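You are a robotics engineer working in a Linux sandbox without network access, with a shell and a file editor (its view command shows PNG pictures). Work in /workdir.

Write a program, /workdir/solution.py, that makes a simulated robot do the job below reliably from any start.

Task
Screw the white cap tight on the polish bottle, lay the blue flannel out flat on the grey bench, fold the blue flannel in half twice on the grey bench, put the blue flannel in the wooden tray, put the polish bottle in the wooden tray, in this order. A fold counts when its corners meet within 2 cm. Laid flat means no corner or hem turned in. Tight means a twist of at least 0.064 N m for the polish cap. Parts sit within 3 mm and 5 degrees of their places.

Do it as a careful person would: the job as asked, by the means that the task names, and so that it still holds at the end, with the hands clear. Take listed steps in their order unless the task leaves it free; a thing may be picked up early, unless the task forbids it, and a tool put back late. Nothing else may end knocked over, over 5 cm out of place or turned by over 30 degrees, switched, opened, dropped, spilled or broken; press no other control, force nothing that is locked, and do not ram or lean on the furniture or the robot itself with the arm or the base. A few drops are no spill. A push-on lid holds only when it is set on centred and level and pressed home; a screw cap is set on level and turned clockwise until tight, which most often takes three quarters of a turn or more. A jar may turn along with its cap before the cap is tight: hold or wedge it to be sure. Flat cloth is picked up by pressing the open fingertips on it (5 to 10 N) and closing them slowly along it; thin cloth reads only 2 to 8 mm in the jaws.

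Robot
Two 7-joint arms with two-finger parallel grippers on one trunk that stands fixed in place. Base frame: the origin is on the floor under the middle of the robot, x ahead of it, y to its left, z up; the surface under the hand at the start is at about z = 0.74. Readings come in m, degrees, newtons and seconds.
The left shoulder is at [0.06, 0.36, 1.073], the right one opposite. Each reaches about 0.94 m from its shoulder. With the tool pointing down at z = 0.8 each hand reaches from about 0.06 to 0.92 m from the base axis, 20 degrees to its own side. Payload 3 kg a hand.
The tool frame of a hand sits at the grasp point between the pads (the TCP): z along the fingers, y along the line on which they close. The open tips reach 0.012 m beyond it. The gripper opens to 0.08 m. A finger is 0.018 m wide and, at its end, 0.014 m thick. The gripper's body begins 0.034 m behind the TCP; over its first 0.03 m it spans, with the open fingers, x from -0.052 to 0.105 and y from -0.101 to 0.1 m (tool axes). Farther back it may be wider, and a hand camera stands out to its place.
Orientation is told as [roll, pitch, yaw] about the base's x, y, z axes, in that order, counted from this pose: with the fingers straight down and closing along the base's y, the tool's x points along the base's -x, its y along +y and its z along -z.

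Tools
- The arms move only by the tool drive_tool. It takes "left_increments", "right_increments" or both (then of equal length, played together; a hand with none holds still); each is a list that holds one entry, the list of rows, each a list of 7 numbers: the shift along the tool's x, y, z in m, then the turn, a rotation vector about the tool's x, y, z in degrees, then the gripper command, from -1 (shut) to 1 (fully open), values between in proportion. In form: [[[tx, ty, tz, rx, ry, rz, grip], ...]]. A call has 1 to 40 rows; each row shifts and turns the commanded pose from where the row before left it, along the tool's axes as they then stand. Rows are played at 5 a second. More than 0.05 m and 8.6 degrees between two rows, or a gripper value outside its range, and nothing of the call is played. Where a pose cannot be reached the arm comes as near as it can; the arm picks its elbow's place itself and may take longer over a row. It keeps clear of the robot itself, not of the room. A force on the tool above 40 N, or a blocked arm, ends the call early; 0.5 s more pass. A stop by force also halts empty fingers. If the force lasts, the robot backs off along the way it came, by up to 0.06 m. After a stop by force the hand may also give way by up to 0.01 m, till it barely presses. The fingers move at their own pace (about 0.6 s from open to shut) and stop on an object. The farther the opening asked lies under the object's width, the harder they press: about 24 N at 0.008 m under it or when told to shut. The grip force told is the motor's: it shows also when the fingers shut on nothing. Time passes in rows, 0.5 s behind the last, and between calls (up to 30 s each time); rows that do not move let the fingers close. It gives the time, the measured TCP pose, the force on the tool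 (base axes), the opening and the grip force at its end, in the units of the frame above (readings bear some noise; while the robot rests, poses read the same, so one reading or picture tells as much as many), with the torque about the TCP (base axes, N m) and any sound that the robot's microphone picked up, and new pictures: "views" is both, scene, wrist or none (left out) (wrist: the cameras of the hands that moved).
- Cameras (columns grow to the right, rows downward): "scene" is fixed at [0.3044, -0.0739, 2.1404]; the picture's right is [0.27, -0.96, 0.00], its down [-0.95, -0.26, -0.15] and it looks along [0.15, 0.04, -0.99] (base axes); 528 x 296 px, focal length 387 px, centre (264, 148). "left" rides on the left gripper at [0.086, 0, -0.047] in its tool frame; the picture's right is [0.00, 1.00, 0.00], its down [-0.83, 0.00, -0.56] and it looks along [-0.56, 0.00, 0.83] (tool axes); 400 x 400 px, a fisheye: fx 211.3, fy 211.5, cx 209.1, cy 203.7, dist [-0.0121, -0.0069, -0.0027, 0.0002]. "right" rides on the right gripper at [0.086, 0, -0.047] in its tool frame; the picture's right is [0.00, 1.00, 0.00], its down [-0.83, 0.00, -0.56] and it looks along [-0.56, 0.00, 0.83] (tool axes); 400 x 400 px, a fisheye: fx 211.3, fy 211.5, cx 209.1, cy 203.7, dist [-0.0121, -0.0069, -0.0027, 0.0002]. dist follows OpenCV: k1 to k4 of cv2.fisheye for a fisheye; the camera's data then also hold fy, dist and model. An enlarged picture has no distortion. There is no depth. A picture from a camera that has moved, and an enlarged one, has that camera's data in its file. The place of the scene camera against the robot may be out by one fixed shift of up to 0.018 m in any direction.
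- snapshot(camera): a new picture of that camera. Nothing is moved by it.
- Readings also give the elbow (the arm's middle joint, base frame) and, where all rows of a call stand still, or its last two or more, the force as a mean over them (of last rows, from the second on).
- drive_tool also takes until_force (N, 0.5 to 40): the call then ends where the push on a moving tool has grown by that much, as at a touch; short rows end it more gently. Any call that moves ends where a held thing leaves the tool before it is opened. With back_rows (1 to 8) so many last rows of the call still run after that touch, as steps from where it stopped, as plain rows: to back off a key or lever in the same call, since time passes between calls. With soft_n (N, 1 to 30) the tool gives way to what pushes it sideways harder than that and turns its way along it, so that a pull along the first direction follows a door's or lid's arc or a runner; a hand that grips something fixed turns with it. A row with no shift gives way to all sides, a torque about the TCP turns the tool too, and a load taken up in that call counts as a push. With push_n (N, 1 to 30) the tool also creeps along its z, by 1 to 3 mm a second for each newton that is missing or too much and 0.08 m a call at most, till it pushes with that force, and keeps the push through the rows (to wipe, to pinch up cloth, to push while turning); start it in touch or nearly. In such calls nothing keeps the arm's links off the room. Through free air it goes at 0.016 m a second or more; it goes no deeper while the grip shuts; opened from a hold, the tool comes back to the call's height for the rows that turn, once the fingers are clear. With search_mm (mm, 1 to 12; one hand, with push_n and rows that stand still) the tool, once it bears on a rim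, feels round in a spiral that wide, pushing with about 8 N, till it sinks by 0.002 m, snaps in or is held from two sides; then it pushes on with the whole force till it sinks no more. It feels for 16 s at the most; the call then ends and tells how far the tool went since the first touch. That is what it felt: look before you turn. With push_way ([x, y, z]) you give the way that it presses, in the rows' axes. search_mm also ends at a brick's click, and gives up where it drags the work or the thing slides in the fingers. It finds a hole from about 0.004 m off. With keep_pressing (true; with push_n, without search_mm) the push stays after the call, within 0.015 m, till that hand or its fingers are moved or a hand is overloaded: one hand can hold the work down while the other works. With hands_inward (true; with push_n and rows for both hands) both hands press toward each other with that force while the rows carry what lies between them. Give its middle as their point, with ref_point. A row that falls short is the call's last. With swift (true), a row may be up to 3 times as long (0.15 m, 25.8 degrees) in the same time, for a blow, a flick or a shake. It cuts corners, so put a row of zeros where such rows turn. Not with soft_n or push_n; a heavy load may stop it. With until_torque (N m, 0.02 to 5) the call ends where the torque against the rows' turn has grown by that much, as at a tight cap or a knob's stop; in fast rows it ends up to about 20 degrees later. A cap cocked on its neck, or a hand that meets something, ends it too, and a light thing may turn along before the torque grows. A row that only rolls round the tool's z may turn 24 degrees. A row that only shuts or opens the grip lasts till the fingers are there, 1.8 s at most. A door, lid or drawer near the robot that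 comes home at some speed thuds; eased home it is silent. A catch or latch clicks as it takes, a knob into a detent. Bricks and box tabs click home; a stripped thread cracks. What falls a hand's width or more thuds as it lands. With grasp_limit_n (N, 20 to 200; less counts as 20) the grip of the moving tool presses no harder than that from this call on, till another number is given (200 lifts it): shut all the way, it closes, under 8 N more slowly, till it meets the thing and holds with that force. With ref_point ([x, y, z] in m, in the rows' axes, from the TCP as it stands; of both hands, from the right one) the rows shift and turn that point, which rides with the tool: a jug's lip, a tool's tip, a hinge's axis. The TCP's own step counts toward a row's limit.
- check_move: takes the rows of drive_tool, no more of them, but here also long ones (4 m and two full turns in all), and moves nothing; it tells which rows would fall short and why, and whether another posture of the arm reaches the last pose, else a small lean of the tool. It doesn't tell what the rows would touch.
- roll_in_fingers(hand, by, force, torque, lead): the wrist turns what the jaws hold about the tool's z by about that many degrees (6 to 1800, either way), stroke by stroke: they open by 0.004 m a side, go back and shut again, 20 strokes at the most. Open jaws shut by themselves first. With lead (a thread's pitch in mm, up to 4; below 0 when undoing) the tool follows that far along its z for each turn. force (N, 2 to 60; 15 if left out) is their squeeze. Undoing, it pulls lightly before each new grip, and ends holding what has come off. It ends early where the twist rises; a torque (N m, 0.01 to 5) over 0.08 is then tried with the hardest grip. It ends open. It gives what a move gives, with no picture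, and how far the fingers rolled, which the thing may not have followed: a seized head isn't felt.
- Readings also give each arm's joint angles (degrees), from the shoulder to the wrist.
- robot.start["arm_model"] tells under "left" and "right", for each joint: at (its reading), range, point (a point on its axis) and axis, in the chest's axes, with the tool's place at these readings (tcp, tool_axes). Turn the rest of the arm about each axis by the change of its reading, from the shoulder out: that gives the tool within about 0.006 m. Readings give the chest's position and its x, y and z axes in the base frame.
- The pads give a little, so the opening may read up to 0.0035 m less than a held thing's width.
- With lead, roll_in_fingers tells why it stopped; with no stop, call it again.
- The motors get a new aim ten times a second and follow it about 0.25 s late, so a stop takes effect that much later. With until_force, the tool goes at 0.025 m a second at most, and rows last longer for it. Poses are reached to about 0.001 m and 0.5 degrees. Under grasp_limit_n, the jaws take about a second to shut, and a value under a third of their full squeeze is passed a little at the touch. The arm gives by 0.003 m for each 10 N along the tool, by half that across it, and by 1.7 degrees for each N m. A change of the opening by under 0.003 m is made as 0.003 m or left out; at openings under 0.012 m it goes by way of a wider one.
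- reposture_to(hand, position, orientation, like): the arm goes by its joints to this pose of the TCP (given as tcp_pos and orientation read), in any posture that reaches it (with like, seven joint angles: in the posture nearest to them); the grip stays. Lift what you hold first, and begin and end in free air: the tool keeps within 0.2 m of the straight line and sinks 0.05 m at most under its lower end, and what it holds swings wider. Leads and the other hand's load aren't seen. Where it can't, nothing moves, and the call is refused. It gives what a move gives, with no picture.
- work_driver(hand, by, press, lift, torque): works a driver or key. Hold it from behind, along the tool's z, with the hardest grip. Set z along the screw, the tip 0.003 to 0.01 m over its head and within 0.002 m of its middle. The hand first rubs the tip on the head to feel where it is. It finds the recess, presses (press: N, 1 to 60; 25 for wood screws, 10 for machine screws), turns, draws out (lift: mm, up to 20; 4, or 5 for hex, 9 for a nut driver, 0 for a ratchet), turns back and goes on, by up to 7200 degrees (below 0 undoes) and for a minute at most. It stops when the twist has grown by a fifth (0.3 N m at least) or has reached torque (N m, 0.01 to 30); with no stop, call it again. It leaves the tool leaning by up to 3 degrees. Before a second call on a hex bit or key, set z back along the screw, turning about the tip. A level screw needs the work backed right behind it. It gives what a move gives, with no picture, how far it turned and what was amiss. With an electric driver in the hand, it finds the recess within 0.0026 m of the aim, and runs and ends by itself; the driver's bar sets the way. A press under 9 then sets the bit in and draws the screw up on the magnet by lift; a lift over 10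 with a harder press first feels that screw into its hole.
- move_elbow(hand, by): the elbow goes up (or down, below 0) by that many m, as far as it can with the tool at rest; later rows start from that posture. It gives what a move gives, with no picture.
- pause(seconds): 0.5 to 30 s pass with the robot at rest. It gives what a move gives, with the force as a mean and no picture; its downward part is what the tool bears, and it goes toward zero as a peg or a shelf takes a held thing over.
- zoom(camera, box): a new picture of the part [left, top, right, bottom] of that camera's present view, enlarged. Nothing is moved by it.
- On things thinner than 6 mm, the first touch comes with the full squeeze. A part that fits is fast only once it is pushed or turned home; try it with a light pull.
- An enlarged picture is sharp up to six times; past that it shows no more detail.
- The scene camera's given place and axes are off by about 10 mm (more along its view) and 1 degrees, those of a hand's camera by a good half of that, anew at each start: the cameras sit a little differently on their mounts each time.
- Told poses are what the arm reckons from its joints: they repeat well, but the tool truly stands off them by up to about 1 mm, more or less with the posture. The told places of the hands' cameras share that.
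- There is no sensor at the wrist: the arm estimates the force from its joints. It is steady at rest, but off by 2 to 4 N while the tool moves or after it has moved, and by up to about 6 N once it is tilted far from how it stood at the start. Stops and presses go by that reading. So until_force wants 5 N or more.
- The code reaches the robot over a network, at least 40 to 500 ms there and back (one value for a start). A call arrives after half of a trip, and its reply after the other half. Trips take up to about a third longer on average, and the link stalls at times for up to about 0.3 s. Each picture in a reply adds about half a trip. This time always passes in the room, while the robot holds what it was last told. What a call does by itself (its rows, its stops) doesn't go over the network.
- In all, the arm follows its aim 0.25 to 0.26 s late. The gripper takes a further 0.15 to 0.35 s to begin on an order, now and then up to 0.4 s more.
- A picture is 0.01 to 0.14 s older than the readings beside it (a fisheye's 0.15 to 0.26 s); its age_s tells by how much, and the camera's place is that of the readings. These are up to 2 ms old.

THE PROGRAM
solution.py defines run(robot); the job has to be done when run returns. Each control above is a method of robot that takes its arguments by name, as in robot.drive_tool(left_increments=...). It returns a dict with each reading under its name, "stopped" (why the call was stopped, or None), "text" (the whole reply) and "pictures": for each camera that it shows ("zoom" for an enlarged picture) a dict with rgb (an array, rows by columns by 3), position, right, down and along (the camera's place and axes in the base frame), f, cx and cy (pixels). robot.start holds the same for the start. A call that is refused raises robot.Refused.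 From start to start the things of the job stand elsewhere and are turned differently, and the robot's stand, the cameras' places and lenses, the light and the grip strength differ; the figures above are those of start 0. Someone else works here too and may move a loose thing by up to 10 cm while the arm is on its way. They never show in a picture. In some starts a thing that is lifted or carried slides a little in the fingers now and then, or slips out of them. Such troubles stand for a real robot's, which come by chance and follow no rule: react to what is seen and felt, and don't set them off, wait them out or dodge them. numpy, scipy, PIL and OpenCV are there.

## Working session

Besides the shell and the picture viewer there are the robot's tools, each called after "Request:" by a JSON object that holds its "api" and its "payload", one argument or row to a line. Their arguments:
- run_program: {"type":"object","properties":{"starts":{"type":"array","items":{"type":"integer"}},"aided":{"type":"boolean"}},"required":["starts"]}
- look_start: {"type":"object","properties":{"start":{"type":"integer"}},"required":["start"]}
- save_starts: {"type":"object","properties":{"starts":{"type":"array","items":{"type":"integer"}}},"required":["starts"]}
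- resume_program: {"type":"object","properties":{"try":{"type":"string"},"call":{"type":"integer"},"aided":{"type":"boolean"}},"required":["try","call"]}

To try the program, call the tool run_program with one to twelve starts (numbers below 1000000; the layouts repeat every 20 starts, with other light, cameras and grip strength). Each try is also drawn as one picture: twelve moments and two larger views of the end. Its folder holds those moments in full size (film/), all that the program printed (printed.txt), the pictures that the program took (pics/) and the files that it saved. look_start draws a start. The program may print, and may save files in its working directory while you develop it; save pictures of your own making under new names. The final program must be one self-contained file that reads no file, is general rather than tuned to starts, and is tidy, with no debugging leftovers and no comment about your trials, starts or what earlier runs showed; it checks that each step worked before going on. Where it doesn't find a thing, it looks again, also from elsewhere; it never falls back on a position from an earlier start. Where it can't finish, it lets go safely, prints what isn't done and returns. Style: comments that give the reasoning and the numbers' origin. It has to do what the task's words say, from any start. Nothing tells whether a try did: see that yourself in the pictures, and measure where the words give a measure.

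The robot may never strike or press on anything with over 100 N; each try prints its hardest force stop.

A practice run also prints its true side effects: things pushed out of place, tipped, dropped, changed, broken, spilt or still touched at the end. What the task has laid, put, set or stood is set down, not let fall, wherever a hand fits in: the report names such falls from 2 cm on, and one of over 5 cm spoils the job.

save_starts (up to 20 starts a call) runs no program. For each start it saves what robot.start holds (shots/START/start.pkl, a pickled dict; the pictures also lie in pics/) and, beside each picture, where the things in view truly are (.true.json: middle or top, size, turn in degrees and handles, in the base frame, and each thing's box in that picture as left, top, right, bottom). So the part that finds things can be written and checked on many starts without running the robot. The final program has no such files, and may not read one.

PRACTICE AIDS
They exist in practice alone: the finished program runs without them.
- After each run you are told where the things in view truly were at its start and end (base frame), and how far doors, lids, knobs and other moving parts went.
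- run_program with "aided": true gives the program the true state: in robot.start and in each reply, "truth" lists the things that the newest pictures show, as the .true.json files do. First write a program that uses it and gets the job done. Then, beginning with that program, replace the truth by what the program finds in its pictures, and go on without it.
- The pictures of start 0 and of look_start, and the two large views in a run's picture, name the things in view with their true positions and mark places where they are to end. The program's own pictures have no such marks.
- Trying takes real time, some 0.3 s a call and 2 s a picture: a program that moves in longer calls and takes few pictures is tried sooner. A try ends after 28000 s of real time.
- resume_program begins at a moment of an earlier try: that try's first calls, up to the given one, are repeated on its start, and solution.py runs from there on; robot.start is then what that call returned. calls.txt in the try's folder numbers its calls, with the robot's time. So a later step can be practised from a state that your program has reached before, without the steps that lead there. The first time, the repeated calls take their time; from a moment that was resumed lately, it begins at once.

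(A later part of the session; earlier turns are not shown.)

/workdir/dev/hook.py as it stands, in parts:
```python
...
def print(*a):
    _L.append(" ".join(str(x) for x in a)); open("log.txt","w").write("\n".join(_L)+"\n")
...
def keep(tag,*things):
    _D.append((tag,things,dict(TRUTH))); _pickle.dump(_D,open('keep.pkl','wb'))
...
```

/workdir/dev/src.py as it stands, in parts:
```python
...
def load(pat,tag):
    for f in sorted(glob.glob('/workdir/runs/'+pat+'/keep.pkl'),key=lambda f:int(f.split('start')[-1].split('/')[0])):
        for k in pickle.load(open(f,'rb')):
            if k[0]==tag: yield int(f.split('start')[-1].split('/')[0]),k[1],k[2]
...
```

```bash
cd /workdir && cat src/e_bottle.py; cat dev/st.py; ls dev | tr '\n' ' '
```

```text
# ---------------------------------------------------------------- the bottle

CAP_GRIP = 0.015                # TCP over the ground for taking the cap: the tips stay 0.003 m off it
SEATED = NECK + 0.005           # TCP height when the cap so held sits on the thread; it screws down 0.005 m
BODY_GRIP = 0.079               # TCP over the bottle's foot: the pads under its shoulder, the palm over its cap
EYE = 0.045                     # TCP over the cap and over the neck for a last look: the same, so errors cancel


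class Bottle:
    def __init__(self, arms, eyes, site, flannel):
        self.arms, self.eyes, self.site, self.flannel = arms, eyes, site, flannel
        self.xy = self.cap = self.lie = None
        self.capped, self.pushes = False, 0
        for hand, picture in site.pictures.items():
            view = picture, eyes.white[hand], np.array([site.front + 0.14, site.tray.middle[1]]), 0.33
            self.xy = self.bottle_in(*view) if self.xy is None else self.xy
            self.cap = self.cap_in(*view) if self.cap is None else self.cap

    def ground(self, xy):
        return FLOOR if self.site.tray.outside(xy) < 0 else BENCH

    # Each finder takes a picture and the square to search in it, and returns a place or None.

    def bottle_in(self, picture, white, middle, half):
        return next((xy for capped in (self.capped, not self.capped)
                     for xy in find_bottles(picture, white, middle, half, capped, self.ground(middle))), None)

    def cap_in(self, picture, white, middle, half):
        """Also notes how the cap lies."""
        caps = [cap for cap in find_caps(picture, white, middle, half) if cap.xy[0] > self.site.front]
        self.lie = min(caps, key=lambda cap: abs(cap.sides[1] - 2 * CAP_RADIUS), default=None)
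        return self.lie and self.lie.xy

    def cap_top_in(self, picture, white, middle, _):
        tops = white_discs(picture, white, middle, 0.03, self.ground(middle) + CAP_HEIGHT, CAP_RADIUS)
        return tops[0] if tops else None

    def search(self, finder, guess):
        """Looks from above where a thing was last, then all along the bench's front and into the tray."""
        site = self.site
        places = [np.array([site.front + x, site.tray.middle[1] + y])
                  for x, y in ((0.12, 0), (0.12, -0.2), (0.12, 0.2), (0.12, -0.4), (0.36, 0), (0.36, -0.3))]
        if guess is not None:
            places = [guess] + sorted(places, key=lambda xy: np.linalg.norm(xy - guess))
        for xy in places:
            hand = handier(xy)
            picture = self.eyes.survey(hand, xy, 0.12, 0, height=1.04)
            found = finder(picture, self.eyes.white[hand], xy, 0.2)
            keep('search', picture, self.eyes.white[hand], xy, found)  # DEV
            if found is not None:
                return found
        return None

    def look_down(self, hand, finder, xy, yaw):
        """A thing's place as seen from straight above it, or None."""
        for _ in range(3):
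            picture = self.eyes.survey(hand, xy, 0, yaw, height=0.93)
            seen = finder(picture, self.eyes.white[hand], xy, 0.075)
            keep('down', picture, self.eyes.white[hand], xy, seen, finder.__name__)  # DEV
            if seen is None or np.linalg.norm(seen - xy) < 0.015:
                break
            xy = seen
        return seen

    def home_in(self, hand, finder, q):
        """Brings the hand to pose q and then right over the thing that it sees there, which may
        have been moved meanwhile. Returns the thing's place, or None."""
        arms = self.arms
        arms.must({hand: [moved(arms.pose[hand], z=max(CLEAR, arms.pose[hand][2])), moved(q, z=max(CLEAR, q[2]))]}, turn=8.4)
        for _ in range(4):
            arms.must({hand: [q]}, look=True, **({"until_force": 8} if q[2] < CLEAR else {}))
            picture, white = self.eyes.picture(hand), self.eyes.white[hand]
            xy = finder(picture, white, q[:2], 0.06)
            keep('home', picture, white, q, xy, finder.__name__)  # DEV
            if xy is None or np.linalg.norm(xy - q[:2]) < 0.005:
                return xy
            q = moved(q, xy - q[:2])
        return None

    def look_at(self, hand):
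        seen = self.look_down(hand, self.bottle_in, self.xy, bearing(outward(hand, self.xy)))
        if seen is None:
            raise Failed("the bottle is not where it was")
        self.xy = seen

    def locate(self):
        self.xy = self.search(self.bottle_in, self.xy)
        if self.xy is None:
            raise Failed("the bottle is not to be seen")

    def release(self, hand, opening):
        """Takes the load off, since the arm would spring down by as much as it gives, and opens."""
        arms = self.arms
        push = max(0, arms.reply[hand + "_contact_force"][2])
        arms.go({hand: [moved(arms.pose[hand], up=0.0003 * push), None]})
        arms.go({hand: [(None, opening)]})

    def check_width(self, hand, width):
        if not -0.0035 < self.arms.width[hand] - width < 0.002:
            raise Failed("the jaws do not hold what they should")

    def free_yaw(self, hand, xy):
        """The yaw at which the gripper keeps off the bottle and its fingers off the tray's rim."""
        def cost(yaw):
            ahead, aside = (self.xy - xy) @ np.c_[heading(yaw), heading(yaw + 90)]
            body = min(max(abs(ahead) - 0.035, abs(aside) - 0.1), max(abs(ahead + 0.03) - 0.08, abs(aside) - 0.035))
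            rim = np.abs(self.site.tray.outside(xy + np.outer([-0.03, 0.03], heading(yaw + 90)))).min()
            return max(0, 0.045 - body) + max(0, 0.018 - rim) + abs(yaw - straight) * 1e-5

        straight = bearing(outward(hand, xy))
        return min((straight + off for off in range(-180, 181, 10) if yaw_fits(hand, xy, straight + off)), key=cost)

    def find_cap(self):
        """Looks straight down on the cap. Returns the hand that does so."""
        for _ in range(5):
            if self.cap is not None:
                hand = handier(self.cap, self.xy)
                seen = self.look_down(hand, self.cap_in, self.cap, self.free_yaw(hand, self.cap))
                if seen is not None:
                    self.cap = seen
                    return hand
            self.cap = self.search(self.cap_in, self.xy if self.cap is None else self.cap)
            if self.cap is None and self.pushes < 2:
                self.pushes += 1
                self.flannel.push_aside()
            elif self.cap is None:
                break
        self.capped = True      # the bottle is the one place left to try
        raise Failed("the cap is not to be seen")

    def grip_cap(self, hand, q):
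        arms = self.arms
        arms.must({hand: [moved(q, up=0.025)]})
        arms.must({hand: [q]}, step=0.005, until_force=6)
        arms.must({hand: [(None, 0.0)]})

    def put_cap(self, hand, lean):
        """Sets the cap down in the tray, where it cannot roll off and the hand has room to lean."""
        arms, tray = self.arms, self.site.tray
        self.cap = tray.at(-0.045, 0)
        q = pose(self.cap, FLOOR + 0.017 + lean * 0.00008, bearing(tray.along) - 180 * SIDE[hand], lean * tray.along)
        arms.must({hand: [moved(arms.pose[hand], z=CLEAR), moved(q, z=CLEAR, lean=(0, 0)), moved(q, up=0.02)]}, turn=8.4)
        arms.go({hand: [q]}, step=0.004, until_force=6)
        arms.must({hand: [(None, arms.width[hand] + 0.01)] * 4})
        arms.must({hand: [moved(q, up=0.04), moved(q, z=CLEAR, lean=(0, 0))]}, turn=8.4)

    def tip_over(self, hand):
        """Tips a cap that lies on its side or open end up onto its next face, which takes up to 62
        degrees. The gripper's body lets the hand lean 22 toward its camera and 50 away from it."""
        arms, tray, axis = self.arms, self.site.tray, self.lie.axis
        q = pose(self.cap, self.ground(self.cap) + CAP_GRIP, self.free_yaw(hand, self.cap))
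        if np.linalg.norm(self.cap - tray.at(-0.045, 0)) < 0.05:
            back = bearing(tray.along) - 180 * SIDE[hand]
            yaw = back if axis is None else back + wrap(2 * (axis - back)) / 2
            yaw = yaw if yaw_fits(hand, q, yaw) else yaw + 180 * SIDE[hand]
            q = moved(q, up=0.002, yaw=yaw, lean=22 * heading(yaw))
        arms.must({hand: [(moved(q, z=CLEAR), 0.046)]}, turn=8.4)
        self.grip_cap(hand, q)
        if arms.width[hand] < CAP_HEIGHT - 0.004:
            raise Failed("the cap is not in the jaws")
        self.put_cap(hand, 50)
        things('tipped')  # DEV

    def take_cap(self):
        """Returns the hand that holds it, open end down."""
        arms = self.arms
        for _ in range(8):
            hand = self.find_cap()
            print('# lie', _r(1000 * self.lie.sides, 1), self.lie.upright, self.lie.axis, TRUTH.get('polish cap'))  # DEV
            if np.linalg.norm(self.cap - self.xy) < 0.085:      # the gripper's body would meet the bottle
                self.move(max((self.before_tray(y) for y in (-0.08, 0.085)), key=lambda xy: np.linalg.norm(xy - self.cap)))
            elif self.lie.upright:
                break
            else:
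                self.tip_over(hand)
        else:
            raise Failed("the cap does not stand upright")
        yaw, ground = self.free_yaw(hand, self.cap), self.ground(self.cap)
        arms.must({hand: [(None, 0.046)]})
        xy = self.home_in(hand, self.cap_top_in, pose(self.cap, ground + CAP_HEIGHT + EYE, yaw))
        if xy is None:
            raise Failed("the cap is not where it was")
        self.grip_cap(hand, pose(xy, ground + CAP_GRIP, yaw))
        self.check_width(hand, 2 * CAP_RADIUS)
        arms.must({hand: [pose(xy, NECK + EYE, yaw)]}, step=0.03)
        self.cap = xy
        return hand

    def set_cap(self, hand):
        """The cap clears the neck by 0.001 m; where it bears on the rim, it is tried farther and
        farther aside, on a lattice whose points leave no more than that between them."""
        arms = self.arms
        # the wrist stays as it was over the cap, so that the arm's own errors cancel too
        twist = arms.pose[hand][3] - bearing(outward(hand, self.cap))
        lattice = sorted(((i + j % 2 / 2, 0.87 * j) for i in range(-2, 3) for j in range(-2, 3)),
                         key=lambda p: np.hypot(p[0], 1.1 * p[1]))[:19]
        for _ in range(3):
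            yaw = bearing(outward(hand, self.xy)) + twist
            xy = self.home_in(hand, self.bottle_in, pose(self.xy, NECK + EYE, yaw))
            self.check_width(hand, 2 * CAP_RADIUS)
            if xy is None:
                xy = self.bottle_in(self.eyes.survey(hand, self.xy, 0.12, height=1.04), self.eyes.white[hand], self.xy, 0.2)
                self.xy = self.xy if xy is None else xy
                continue
            for ahead, aside in 0.0018 * np.array(lattice):
                self.xy = xy + ahead * heading(yaw) + aside * heading(yaw + 90)
                q = pose(self.xy, SEATED + 0.013, yaw)
                arms.must({hand: [moved(arms.pose[hand], z=max(q[2], arms.pose[hand][2])), moved(q, up=0.002), q]}, step=0.01)
                touched = not arms.go({hand: [moved(q, up=-0.019)]}, step=0.002, until_force=5)
                things('set')  # DEV
                self.check_width(hand, 2 * CAP_RADIUS)
                if not touched:
                    break
                if arms.pose[hand][2] < SEATED + 0.003:
                    self.capped = True
                    return
            arms.must({hand: [moved(arms.pose[hand], z=NECK + EYE)]})
        self.put_cap(hand, 0)
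        raise Failed("the cap does not go on the bottle's neck")

    def turn_cap(self, hand):
        """Turns the cap clockwise while pressing the bottle onto the bench. It takes a turn and a half
        to its stop; then the bottle turns along, against a friction of 26 N x 0.3 x 0.014 m = 0.11 N m."""
        arms = self.arms
        yaw = bearing(outward(hand, self.xy)) + 150 - 45 * SIDE[hand]       # from here the wrist has 290 degrees
        strokes = [(12, 290), (12, 270), (20, 150), (26, 45)]
        if arms.opening[hand] == 0:
            strokes.insert(0, (12, np.clip(arms.pose[hand][3] - yaw + 290, 8, 120)))
        for push, angle in strokes:
            if arms.opening[hand] > 0:
                arms.must({hand: [pose(self.xy, max(arms.pose[hand][2], SEATED - 0.002), arms.pose[hand][3])]})
                arms.must({hand: [moved(arms.pose[hand], yaw=yaw)]}, turn=20)
                arms.must({hand: [pose(self.xy, SEATED - 0.003, yaw), (None, 0.0)]})
            self.check_width(hand, 2 * CAP_RADIUS)
            here = arms.pose[hand]
            arms.must({hand: [None] * int(push / 4) + [moved(here, yaw=here[3] - angle)]},
                      turn=min(20, angle / 8), push_n=push)
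            things('turned')  # DEV
            self.xy = arms.pose[hand][:2]
            self.release(hand, 0.04)

    def cap_height(self, hand):
        """Feels how far the top stands over that of a cap that is screwed down; a bare neck gives -0.005."""
        arms = self.arms
        self.look_at(hand)
        q = pose(self.xy, CAPPED + TIPS + 0.015, arms.pose[hand][3])
        arms.must({hand: [(moved(q, up=0.02), 0.0), q, None]})
        arms.go({hand: [moved(q, up=-0.025)]}, step=0.002, until_force=5)
        height = arms.pose[hand][2] - TIPS - CAPPED
        print('# cap height', height)  # DEV
        arms.must({hand: [q, (None, 0.04)]})
        return height

    def let_go(self):
        """Sets down what a hand still holds, and lifts both hands clear."""
        arms = self.arms
        for hand in HANDS:
            if arms.opening[hand] < 0.002 and arms.width[hand] > 0.01:
                arms.go({hand: [moved(arms.pose[hand], z=BENCH + CAP_GRIP)]}, until_force=5)
                self.release(hand, min(0.08, arms.width[hand] + 0.02))
            if arms.pose[hand][2] < CLEAR:
                arms.go({hand: [moved(arms.pose[hand], z=CLEAR + 0.02)]})

    def close(self):
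        """Screws the cap on tight."""
        lost = self.xy is None
        for _ in range(10):
            try:
                if lost:
                    self.locate()
                if self.capped:
                    hand = handier(self.xy)
                    self.capped = self.cap_height(hand) > -0.0025
                if not self.capped:
                    hand = self.take_cap()
                    self.set_cap(hand)
                self.turn_cap(hand)
                if abs(self.cap_height(hand)) < 0.0017:
                    return
            except Failed as trouble:
                print('# trouble', trouble); things('trouble')  # DEV
                self.let_go()
                lost = True
        raise Failed("the cap is not screwed on")

    def carry(self, hand, spot):
        arms = self.arms
        # it is taken with the lean that the far end of its way needs, so that it stays upright
        far = max(self.xy, spot, key=lambda xy: np.linalg.norm(xy - SHOULDER[hand][:2]))
        q = reaching(hand, pose(far, BENCH + BODY_GRIP, bearing(outward(hand, far))), 25)
        if q is None:
            raise Failed("the bottle's place is out of reach")
        start, end = (moved(q, xy - far, z=self.ground(xy) + BODY_GRIP) for xy in (self.xy, spot))
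        arms.must({hand: [(moved(start, z=CAPPED + EYE), 0.07), moved(start, z=CAPPED + 0.03)]})
        arms.must({hand: [start]}, until_force=6)
        arms.must({hand: [(None, 0.0)]})
        self.check_width(hand, 2 * BOTTLE_RADIUS)
        over = RIM + BODY_GRIP + 0.017
        arms.must({hand: [moved(start, z=over), moved(end, z=over), moved(end, up=0.02)]}, step=0.02)
        self.xy = spot
        arms.go({hand: [moved(end, up=-0.008)]}, step=0.003, until_force=5)
        self.release(hand, 0.07)
        things('moved')  # DEV

    def move(self, spot):
        """Stands the bottle on a spot."""
        for _ in range(6):
            try:
                hand = handier(self.xy, spot)
                self.look_at(hand)
                if np.linalg.norm(self.xy - spot) < 0.012:
                    return
                self.carry(hand, spot)
            except Failed as trouble:
                print('# trouble', trouble); things('trouble')  # DEV
                self.let_go()
                self.locate()
        raise Failed("the bottle could not be moved")

    def before_tray(self, across):
        """A spot on the free strip between the tray and the bench's edge."""
        near = self.site.tray.at(-TRAY[0] / 2, across)
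        return np.array([(self.site.front + near[0]) / 2, near[1]])

    def stand_aside(self):
        """The left gripper needs 0.19 m beside the flannel."""
        if self.xy[1] < self.site.left + 0.19:
            self.move(np.maximum(self.before_tray(0.085), (0, self.site.left + 0.22)))

    def into_tray(self, outline):
        """Stands it between the flannel, whose outline is given, and the tray's far end."""
        self.site.look_at_tray()
        tray = self.site.tray
        last = TRAY[0] / 2 - 0.005 - BOTTLE_RADIUS
        first = min(last, tray.local(outline)[:, 0].max() + BOTTLE_RADIUS)
        self.move(tray.at(min(first + 0.025, (first + last) / 2), 0.05))
# compact summary: corner offsets (mm) from their mean, and the largest distance
import sys,glob,re,numpy as np,ast
for f in sorted(glob.glob('/workdir/runs/'+sys.argv[1]+'/log.txt'),key=lambda f:int(f.split('start')[-1].split('/')[0])):
    print('==',f.split('/')[-2]); L=open(f).read().split('\n')
    for i,l in enumerate(L):
        m=re.match(r'S (\w+) (\[\[.*\]\]) (\S+) (\S+)',l)
        if m and re.match(sys.argv[2],m[1]):
            C=np.array(ast.literal_eval(m[2]))*1000; D=np.linalg.norm(C[:,None]-C[None],axis=-1); v=lambda d:'(%d,%d)'%tuple(np.round(d[:2]))
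            if float(m[3])>0.7: s='sides %d %d %d %d'%(D[0,1],D[1,2],D[2,3],D[3,0])
            elif D.max()>250: s='0-3 %s 1-2 %s'%(v(C[0]-C[3]),v(C[1]-C[2]))
            else: s=' '.join(v(c-C[3]) for c in C[:3])+' at %s MAX %d'%(v(C[3]),D.max())
            print(' %-7s %s top%d z%s %s'%(m[1],m[3],1000*float(m[4])-740,','.join('%d'%z for z in C[:,2]-739.5),s),*re.findall(r' (w\d+\.\d)',L[i-1]))
        elif l.startswith(('FAILED',)) or (l.startswith('#') and len(sys.argv)>3 and re.search(sys.argv[3],l)): print(' ',l[:160])
        elif 'out of reach,' in l or 'above 40' in l: print(' ',l[:70], l[l.find('(row'):][:90])
acc.py ba.py box.py cal.py cl.py cor.py end.py exp.py exp029.py exp030.py exp034.py exp040.py exp043.py exp044.py exp048.py exp078.py exp_cap.py exp_fold_conv.py exp_full.py exp_mid1.py flat9.py fr.py fs.py fs2.py fs3.py hook.py keeps.py lay.py lib0.py lib1.py lib2.py lk.py looks.pkl looks.py looks_all.py m.png m2.png mk.sh mock.py mont.py names.py ov.py ov0.png ov1.png pair.py pm.py site0.py src.py src_031 src_033 src_034 src_040 src_053 src_060 src_061 src_076 st.py t1.py t10.py t11.py t12.py t13.py t14.py t15.py t2.py t20.py t21.py t22.py t23.py t24.py t25.py t26.py t3.py t4.py t5.py t6.py t7.py t8.py t9.py var.py vis.py wm.py 
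```

```bash
cd /workdir && cp -r src dev/src_080 && grep -c reposture runs/080*/calls.txt; for s in 1006 1011 1013 1019; do echo == $s; grep -n -B3 -A1 "above 40" runs/080_start$s/log.txt | cut -c1-230 | head -24; done
```

```text
runs/080_start1005/calls.txt:5
runs/080_start1006/calls.txt:5
runs/080_start1007/calls.txt:7
runs/080_start1011/calls.txt:5
runs/080_start1012/calls.txt:2
runs/080_start1013/calls.txt:4
runs/080_start1014/calls.txt:5
runs/080_start1015/calls.txt:4
runs/080_start1016/calls.txt:3
runs/080_start1017/calls.txt:2
runs/080_start1018/calls.txt:3
runs/080_start1019/calls.txt:1
== 1006
== 1011
== 1013
== 1019
```

```bash
cd /workdir && grep -n "cal \|^cal\|# trouble\|FAILED" runs/080_start1007/log.txt | cut -c1-260; python3 - <<'E'
import pickle
D=pickle.load(open('/workdir/runs/080_start1007/keep.pkl','rb'))
last=None
for i,(tag,th,T) in enumerate(D):
    t=T.get('wooden tray')
    if t:
        c=(t.get('centre'),t.get('yaw'))
        if c!=last: print(i,tag,c); last=c
E
ls runs/080_start1007 | grep -v '^c[0-9]'
```

```text
12:cal {'left': [-1.6, -2.2, -2.6, 12.5, -0.9, -8.7], 'right': [0.0, 2.6, -5.3, -6.5, -1.4, 4.0]} {'left': array([-0.03317738,  0.02106857], dtype=float32), 'right': array([-0.04964447,  0.02950382], dtype=float32)} site 0.30799999999999994 -0.1540096614976741
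165:# trouble the flannel is not in both hands
258:# trouble a pose was out of reach
369:# trouble a pose was out of reach
465:# trouble a pose was out of reach
481:# trouble a pose was out of reach
497:# trouble a pose was out of reach
513:# trouble a pose was out of reach
521:FAILED the flannel does not lie in the tray
0 down ([0.717, 0.012, 0.752], -79.0)
27 look ([0.846, 0.063, 0.752], -52.0)
calls.txt
film
film.png
keep.pkl
log.txt
pics
printed.txt
solution.py
```

```bash
cd /workdir && cat runs/080_start1007/printed.txt | tail -20 | cut -c1-300; sed -n 150,262p runs/080_start1007/log.txt | cut -c1-250
```

```text
125 stroke:795 t271+2.6(8) r[0.729, -0.21, 0.754][0, 0, 143] w3.0 F[3, 3, 4] q[-7, 54, 22, 90, -27, 41, -115]  
126 pinch:805 t272+1.0(4) r[0.728, -0.211, 0.775][0, 0, 143] w3.0 F[-2, 0, -3] q[-8, 51, 23, 92, -27, 42, -116]  
127 take_pair:934 t274+1.5(5) r[0.728, -0.211, 0.8][-13, -27, 146] w3.0 F[1, 1, -4] q[-22, 60, 39, 81, -7, 60, -135]  
128 take_pair:936 check every row is in reach
129 take:819 check every row is in reach
130 take:821 t280+5.8(18) l[0.408, -0.149, 0.86][0, 0, -52] w34.0 F[0, 1, -2] q[14, 39, 45, 110, -38, 47, 28]  
take left 0 [0.388, -0.121] [0.598, -0.802] 0.4902618086880503
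S  [[0.387, -0.12, 0.741], [0.35, -0.431, 0.741], [0.729, -0.478, 0.746], [0.737, -0.198, 0.778]] 0.94 0.809 sides [0.313, 0.382, 0.282, 0.36]
131 pinch:802 t281+1.2(3) l[0.405, -0.144, 0.82][0, 0, -53] w34.0 F[0, 0, -1] q[16, 42, 42, 111, -41, 43, 28]  
132 press:787 t282+1.1(3) l[0.404, -0.145, 0.761][0, 0, -53] w34.0 F[1, 1, 1] q[20, 48, 36, 109, -45, 38, 31]  
133 press:788 t284+2.0(5) l[0.406, -0.144, 0.754][0, 0, -53] w34.0 F[0, 0, 1] q[20, 49, 35, 108, -46, 38, 31] stopped in row 7 (left hand): the force on the tool changed by as much as was asked; the commanded pose now li 
134 stroke:795 t287+2.7(9) l[0.415, -0.158, 0.754][0, 0, -54] w2.1 F[0, 2, 6] q[22, 51, 35, 104, -45, 40, 29]  
135 pinch:805 t288+0.9(3) l[0.415, -0.157, 0.776][0, 0, -54] w2.1 F[0, 0, -2] q[20, 48, 37, 106, -43, 41, 28]  
136 hang_and_lay:963 t293+5.4(29) l[0.288, -0.154, 1.13][7, -7, -135] w2.1 F[-1, -1, -3] q[-28, 31, 104, 116, -31, 64, -47] r[0.288, -0.469, 1.13][7, -7, 44] w3.0 F[1, 2, -4] q[-65, -60, 23, 153, 26, 94, -100]  
137 hang_and_lay:964 t296+3.4(14) r[0.288, -0.524, 1.13][7, -7, 45] w0.0 F[1, 2, -2] q[-69, -51, 21, 149, 22, 89, -104] stopped in row 14 (right hand): the held thing left the tool; the commanded pose is now the measured one 
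# trouble the flannel is not in both hands
138 park:231 t298+1.8(7) r[0.38, -0.68, 1.0][0, 0, 45] w0.0 F[1, 0, -1] q[-78, -13, 32, 142, 9, 50, -97]  
139 let_go:860 t303+4.5(26) l[0.596, -0.273, 0.789][11, -1, -135] w2.1 F[1, 1, -1] q[32, 81, 44, 43, -50, 58, -71]  
140 let_go:865 t304+0.8(7) l[0.596, -0.272, 0.786][11, -1, -135] w2.1 F[1, 2, -1] q[32, 81, 44, 42, -50, 58, -71]  
141 let_go:866 t306+2.5(11) l[0.595, -0.252, 0.879][11, -1, -135] w40.0 F[0, 0, -1] q[23, 68, 49, 58, -51, 60, -68]  
142 park:231 t311+5.1(6) l[0.363, 0.62, 1.002][0, 0, -135] w40.0 F[0, 0, -2] q[-144, 64, 111, 146, -59, 80, -131]  
143 unwind:215 t316+5.4(7) l[0.364, 0.62, 1.001][0, 0, -135] w40.0 F[1, 0, -2] q[-10, -23, -31, 151, -15, 51, -164]  
144 survey:705 t320+3.5(4) r[0.384, -0.272, 1.114][0, 0, 45] w0.0 F[1, 0, -3] q[-44, -60, 44, 146, 37, 86, -66]  
S look [[0.632, -0.287, 0.754], [0.372, -0.141, 0.741], [0.275, -0.182, 0.594], [0.291, -0.252, 0.688]] 0.31 0.766 sides [0.298, 0.181, 0.118, 0.349]
# sheet [0.427, 0.092, 0.029] [0.06, 0.009, 0.021, 0.132] [143.0, 151.0, 54.0, 54.0] [[0.296, -0.13], [0.274, -0.321], [0.652, -0.288], [0.76, -0.315]]
146 draw_on:1021 t323+2.7(3) r[0.608, -0.287, 0.88][0, 0, 0] w0.0 F[1, 1, 0] q[-103, -51, 107, 122, 60, 59, -30]  
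147 press:787 t324+1.5(2) r[0.61, -0.288, 0.768][0, 0, 0] w0.0 F[0, 0, 0] q[-112, -59, 121, 118, 72, 51, -36]  
148 press:788 t327+2.5(9) r[0.609, -0.286, 0.755][0, 0, 0] w0.0 F[1, 0, 0] q[-113, -60, 122, 118, 74, 50, -36] stopped in row 9 (right hand): the force on the tool changed by as much as was asked; the commanded pose now l 
149 draw_on:1023 t329+2.7(12) r[0.673, -0.286, 0.755][0, 0, 0] w0.0 F[-4, 1, 8] q[-121, -66, 123, 104, 70, 55, -32]  
150 draw_on:1024 t331+1.2(5) r[0.673, -0.286, 0.856][0, 0, 0] w0.0 F[0, 0, -4] q[-115, -58, 113, 108, 63, 61, -29]  
151 survey:705 t334+2.9(4) r[0.472, -0.264, 1.116][0, 0, 0] w0.0 F[1, 0, -3] q[-62, -53, 57, 133, 43, 85, -23]  
152 unwind:215 t336+2.4(3) r[0.472, -0.264, 1.115][0, 0, 0] w0.0 F[-1, -1, 0] q[-12, -26, 22, 136, 11, 68, 4]  
S look [[0.695, -0.286, 0.741], [0.42, -0.15, 0.741], [0.267, -0.199, 0.65], [0.301, -0.263, 0.739]] 0.37 0.765 sides [0.307, 0.185, 0.115, 0.395]
# sheet [0.27, 0.134, 0.02] [0.003, 0.008, 0.005, 0.028] [141.0, 120.0, 81.0, 171.0] [[0.29, -0.194], [0.283, -0.343], [0.686, -0.283], [0.422, -0.192]]
155 take:819 check every row is in reach
156 take:821 t344+7.9(8) r[0.654, -0.284, 0.86][0, 0, 174] w34.0 F[0, 0, -2] q[-7, 27, 15, 117, -11, 38, -160]  
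take right 0 [0.687, -0.284] [-0.999, -0.04] 2.7270699611637177
S  [[0.695, -0.286, 0.741], [0.42, -0.15, 0.741], [0.267, -0.199, 0.65], [0.301, -0.263, 0.739]] 0.37 0.765 sides [0.307, 0.185, 0.115, 0.395]
157 pinch:802 t345+1.2(1) r[0.658, -0.285, 0.82][0, 0, -178] w34.0 F[1, -1, -2] q[-8, 32, 15, 115, -14, 34, -166]  
158 press:787 t346+1.1(2) r[0.657, -0.285, 0.763][0, 0, -178] w34.0 F[1, 0, -2] q[-6, 39, 13, 113, -17, 29, -164]  
159 press:788 t348+2.0(7) r[0.658, -0.285, 0.754][0, 0, -178] w34.0 F[1, 0, -3] q[-6, 40, 12, 113, -17, 29, -164] stopped in row 7 (right hand): the force on the tool changed by as much as was asked; the commanded pose now l 
160 stroke:795 t351+2.7(12) r[0.642, -0.286, 0.754][0, 0, -178] w4.6 F[6, 0, 7] q[-6, 39, 12, 116, -18, 26, -162]  
161 pinch:805 t352+0.9(4) r[0.641, -0.286, 0.773][0, 0, -178] w4.4 F[1, -2, -3] q[-7, 36, 14, 117, -17, 29, -163]  
162 take_pair:934 t353+1.7(9) r[0.641, -0.286, 0.8][-26, -16, 180] w4.4 F[2, -1, -4] q[-29, 43, 32, 107, 6, 50, -182]  
163 take_pair:936 check every row is in reach
164 take:819 check every row is in reach
165 take:821 t360+6.4(27) l[0.307, -0.212, 0.861][0, 0, -154] w34.0 F[0, 0, -1] q[43, 32, 25, 111, -20, 42, -75]  
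take left -90 [0.302, -0.185] [0.429, -0.903] 1.8278062646178856
S  [[0.668, -0.29, 0.78], [0.422, -0.149, 0.741], [0.269, -0.199, 0.648], [0.301, -0.263, 0.739]] 0.35 0.816 sides [0.286, 0.186, 0.116, 0.37]
166 pinch:802 t361+1.1(5) l[0.314, -0.21, 0.82][0, 0, -155] w34.0 F[1, 0, -1] q[44, 37, 23, 109, -22, 39, -75]  
167 press:787 t362+1.1(4) l[0.315, -0.211, 0.762][0, 0, -154] w34.0 F[0, 1, -1] q[46, 44, 20, 107, -25, 33, -72]  
168 press:788 t364+1.9(10) l[0.315, -0.212, 0.754][0, 0, -154] w34.0 F[-1, 3, 0] q[46, 45, 20, 107, -26, 33, -72] stopped in row 6 (left hand): the force on the tool changed by as much as was asked; the commanded pose now li 
169 stroke:795 t367+2.7(15) l[0.322, -0.226, 0.754][0, 0, -155] w3.5 F[-1, 4, 9] q[46, 47, 20, 102, -25, 35, -73]  
170 pinch:805 t368+1.4(8) l[0.322, -0.227, 0.775][0, 0, -155] w2.1 F[2, 0, 0] q[46, 44, 21, 104, -25, 36, -73]  
171 hang_and_lay:963 t373+4.8(29) l[0.288, -0.149, 1.131][7, 7, 136] w2.1 F[1, 1, -1] q[16, -8, 47, 118, 12, 59, -168] r[0.288, -0.473, 1.13][-7, -7, 136] w4.4 F[2, -1, -2] q[-54, -56, 15, 153, 20, 90, -183]  
172 hang_and_lay:964 t376+3.1(18) r[0.289, -0.52, 1.131][-7, -7, 135] w4.1 F[0, 3, -2] q[-57, -49, 12, 150, 16, 86, -186]  
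apart 0.3667 {'left': 0.0021, 'right': 0.0041}
173 hang_and_lay:982 t381+4.9(26) l[0.607, -0.189, 0.778][0, 0, 135] w2.1 F[-1, -1, 0] q[32, 68, 24, 57, -26, 59, -170] r[0.606, -0.554, 0.776][0, 0, 135] w4.1 F[-1, 1, -1] q[-43, 37, 22, 118, -26, 30, -136]  
174 unpinch:837 t383+1.8(8) l[0.594, -0.203, 0.757][0, 0, 135] w2.1 F[1, 0, 0] q[34, 71, 24, 55, -26, 58, -169]  
175 unpinch:838 t384+1.5(6) l[0.594, -0.204, 0.756][0, 0, 135] w2.1 F[1, 1, 1] q[34, 72, 24, 54, -26, 58, -169] stopped in row 4 (left hand): the force on the tool changed by as much as was asked; the commanded pose now li 
176 stroke:795 t388+3.4(17) l[0.624, -0.174, 0.754][0, 0, 135] w34.0 F[0, -3, 5] q[30, 72, 24, 55, -26, 58, -172]  
177 unpinch:840 t388+1.0(5) l[0.624, -0.172, 0.791][0, 0, 135] w33.8 F[0, 1, 0] q[30, 67, 24, 58, -26, 60, -172]  
178 unpinch:837 t390+1.9(7) r[0.591, -0.541, 0.756][0, 0, 135] w4.1 F[2, -2, 1] q[-41, 38, 20, 121, -28, 26, -134]  
179 unpinch:838 t392+1.4(5) r[0.591, -0.541, 0.755][0, 0, 135] w4.1 F[1, 0, 1] q[-41, 38, 20, 121, -28, 26, -134] stopped in row 3 (right hand): the force on the tool changed by as much as was asked; the commanded pose now l 
180 stroke:795 t394+2.6(10) r[0.622, -0.571, 0.754][0, 0, 135] w33.8 F[-2, 2, 6] q[-42, 42, 21, 112, -27, 31, -138]  
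181 unpinch:840 t395+1.0(3) r[0.622, -0.571, 0.791][0, 0, 135] w33.8 F[1, -1, -3] q[-44, 38, 23, 114, -25, 34, -139]  
182 park:231 t402+6.9(6) l[0.359, 0.62, 0.999][0, 0, 0] w33.8 F[0, 1, -2] q[-37, -21, -4, 152, -2, 49, -39]  
183 survey:705 t405+3.1(4) r[0.518, -0.408, 1.114][0, 0, 135] w33.8 F[1, -1, -2] q[-44, -21, 35, 130, 12, 68, -151]  
S look [[0.64, -0.603, 0.755], [0.553, -0.323, 0.741], [0.575, -0.131, 0.743], [0.418, -0.296, 0.741]] 0.44 0.771 sides [0.294, 0.193, 0.228, 0.379]
# sheet [0.155, 0.32, 0.027] [0.019, 0.01, 0.011, 0.072] [178.0, 174.0, 172.0, 135.0] [[0.457, -0.317], [0.521, -0.462], [0.619, -0.597], [0.646, -0.065]]
185 take:819 check every row is in reach
186 take:821 t410+4.4(5) r[0.452, -0.301, 0.86][0, 0, 84] w33.8 F[1, -1, -2] q[-75, 1, 83, 157, -2, 23, -74]  
take right 90 [0.419, -0.298] [0.998, -0.069] 0.7738876515638692
S  [[0.64, -0.603, 0.755], [0.553, -0.323, 0.741], [0.575, -0.131, 0.743], [0.418, -0.296, 0.741]] 0.44 0.771 sides [0.294, 0.193, 0.228, 0.379]
187 pinch:802 t411+1.3(1) r[0.448, -0.3, 0.82][0, 0, 86] w33.8 F[0, 0, -1] q[-53, 15, 54, 155, -38, 20, -50]  
188 press:787 t412+1.0(1) r[0.448, -0.3, 0.762][0, 0, 86] w33.8 F[0, 1, -1] q[-36, 26, 32, 149, -59, 16, -34]  
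189 press:788 t414+2.0(4) r[0.448, -0.3, 0.754][0, 0, 86] w33.8 F[1, 0, 1] q[-34, 27, 30, 148, -61, 15, -32] stopped in row 7 (right hand): the force on the tool changed by as much as was asked; the commanded pose now l 
190 stroke:795 t417+2.7(9) r[0.464, -0.301, 0.754][0, 0, 86] w2.3 F[-5, 0, 11] q[-35, 29, 31, 146, -59, 17, -35]  
191 pinch:805 t418+0.9(3) r[0.464, -0.301, 0.776][0, 0, 86] w2.3 F[1, 1, -4] q[-39, 25, 37, 148, -53, 18, -40]  
192 bring_near:914 t420+1.9(6) r[0.398, -0.193, 0.791][0, 0, 86] w2.3 F[1, -1, -3] q[-27, 19, 42, 155, -51, 16, -23]  
193 unpinch:837 t422+2.4(8) r[0.418, -0.195, 0.756][0, 0, 86] w2.3 F[-2, 0, 2] q[-20, 28, 32, 148, -62, 16, -16]  
194 unpinch:838 t423+1.3(4) r[0.419, -0.195, 0.756][0, 0, 86] w2.3 F[0, 0, 3] q[-20, 28, 32, 148, -62, 16, -16] stopped in row 3 (right hand): the force on the tool changed by as much as was asked; the commanded pose now l 
195 stroke:795 t426+2.7(9) r[0.376, -0.191, 0.755][0, 0, 86] w33.1 F[4, 0, 5] q[-16, 25, 29, 153, -69, 13, -7]  
196 unpinch:840 t427+1.0(3) r[0.375, -0.192, 0.793][0, 0, 86] w33.6 F[2, 1, -3] q[-26, 16, 42, 159, -51, 14, -21]  
197 survey:705 t432+4.7(5) r[0.618, -0.405, 1.116][0, 0, 86] w33.6 F[0, 0, -3] q[-48, 0, 43, 112, 0, 68, -90]  
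S look [[0.437, -0.533, 0.743], [0.43, -0.242, 0.741], [0.554, -0.083, 0.741], [0.32, -0.182, 0.741]] 0.46 0.778 sides [0.291, 0.202, 0.254, 0.37]
# sheet [0.168, 0.3, 0.022] [0.004, 0.003, 0.054, 0.0] [189.0, 180.0, 106.0, 176.0] [[0.335, -0.171], [0.356, -0.344], [0.446, -0.585], [0.534, -0.101]]
199 draw_on:1021 t435+3.4(3) r[0.54, -0.122, 0.88][0, 0, 0] w0.0 F[0, -1, -2] q[-17, 21, 42, 129, -24, 38, 43]  
200 press:787 t437+1.6(2) r[0.541, -0.123, 0.768][0, 0, 0] w0.0 F[0, -2, -1] q[-7, 36, 30, 126, -39, 27, 53]  
201 press:788 t439+2.4(6) r[0.541, -0.124, 0.755][0, 0, 0] w0.0 F[2, 0, 1] q[-6, 38, 28, 125, -40, 26, 54] stopped in row 8 (right hand): the force on the tool changed by as much as was asked; the commanded pose now l 
202 draw_on:1023 t446+6.4(24) r[0.763, -0.123, 0.755][0, 0, 0] w0.0 F[-5, -1, 8] q[0, 64, 26, 72, -30, 51, 33]  
203 draw_on:1024 t447+1.3(3) r[0.762, -0.124, 0.855][0, 0, 0] w0.0 F[0, -1, -2] q[-2, 53, 29, 76, -27, 58, 32]  
204 survey:705 t450+3.5(4) r[0.468, -0.314, 1.115][0, 0, 0] w0.0 F[0, 0, -3] q[-26, -30, 29, 138, 15, 69, -6]  
S look [[0.431, -0.435, 0.747], [0.599, -0.198, 0.741], [0.764, -0.095, 0.741], [0.537, -0.076, 0.741]] 0.49 0.765 sides [0.291, 0.195, 0.228, 0.374]
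# sheet [0.352, 0.16, 0.028] [0.001, 0.068, 0.041, 0.007] [180.0, 101.0, 133.0, 190.0] [[0.48, -0.232], [0.402, -0.497], [0.812, -0.1], [0.539, -0.105]]
206 take:819 check every row is in reach
207 take:821 t459+8.7(7) r[0.749, -0.116, 0.86][0, 0, -148] w34.0 F[0, 0, -1] q[-7, 54, 36, 79, -34, 59, -176]  
take right 0 [0.749, -0.095] [-0.329, -0.944] 1.755023435538352
S  [[0.431, -0.435, 0.747], [0.599, -0.198, 0.741], [0.764, -0.095, 0.741], [0.537, -0.076, 0.741]] 0.49 0.765 sides [0.291, 0.195, 0.228, 0.374]
208 pinch:802 t460+1.0(1) r[0.74, -0.123, 0.821][0, 0, -148] w34.0 F[0, 0, -2] q[-7, 55, 35, 82, -36, 54, -175]  
209 press:787 t461+1.0(2) r[0.739, -0.123, 0.761][0, -1, -148] w34.0 F[0, 1, -2] q[-5, 62, 32, 79, -37, 51, -174]  
210 press:788 t463+1.9(5) r[0.74, -0.122, 0.755][0, 0, -148] w34.0 F[0, 1, 0] q[-5, 62, 32, 79, -38, 50, -174] stopped in row 6 (right hand): the force on the tool changed by as much as was asked; the commanded pose now l 
211 stroke:795 t466+2.7(9) r[0.735, -0.137, 0.755][0, 0, -148] w3.7 F[2, 2, 7] q[-7, 60, 32, 82, -38, 48, -174]  
212 pinch:805 t467+1.0(3) r[0.733, -0.139, 0.775][0, 0, -148] w2.8 F[1, 0, -3] q[-8, 58, 33, 84, -37, 49, -174]  
213 take_pair:934 t469+2.0(7) r[0.733, -0.138, 0.8][-28, -10, -170] w2.8 F[0, 0, -4] q[-19, 66, 44, 76, -14, 59, -171]  
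214 take_pair:936 check every row is in reach
215 take:819 check every row is in reach
216 take:821 t474+5.0(19) l[0.553, -0.097, 0.949][0, 0, -137] w33.8 F[0, 0, -1] q[18, 32, 29, 96, -18, 57, -83]  left hand out of reach, approached as far as the arm can: row 20 (row 20: the arm would meet the other arm; short by 0.004 m and 1.0 degr
# trouble a pose was out of reach
217 let_go:852 t475+1.5(5) l[0.552, -0.077, 0.99][0, 0, -137] w39.8 F[0, 0, 0] q[15, 26, 31, 98, -15, 59, -86]  
218 park:231 t479+4.3(16) l[0.359, 0.62, 1.003][0, 0, -137] w39.8 F[1, 0, -1] q[-27, -22, -15, 152, -7, 50, -173]  
219 let_go:865 t480+1.0(4) r[0.733, -0.138, 0.785][-28, -10, -170] w2.8 F[1, -1, -3] q[-18, 67, 44, 76, -14, 58, -172]  
220 let_go:866 t483+2.6(6) r[0.733, -0.159, 0.88][-28, -10, -170] w39.8 F[0, 0, -4] q[-23, 58, 48, 80, -12, 65, -170]  
```

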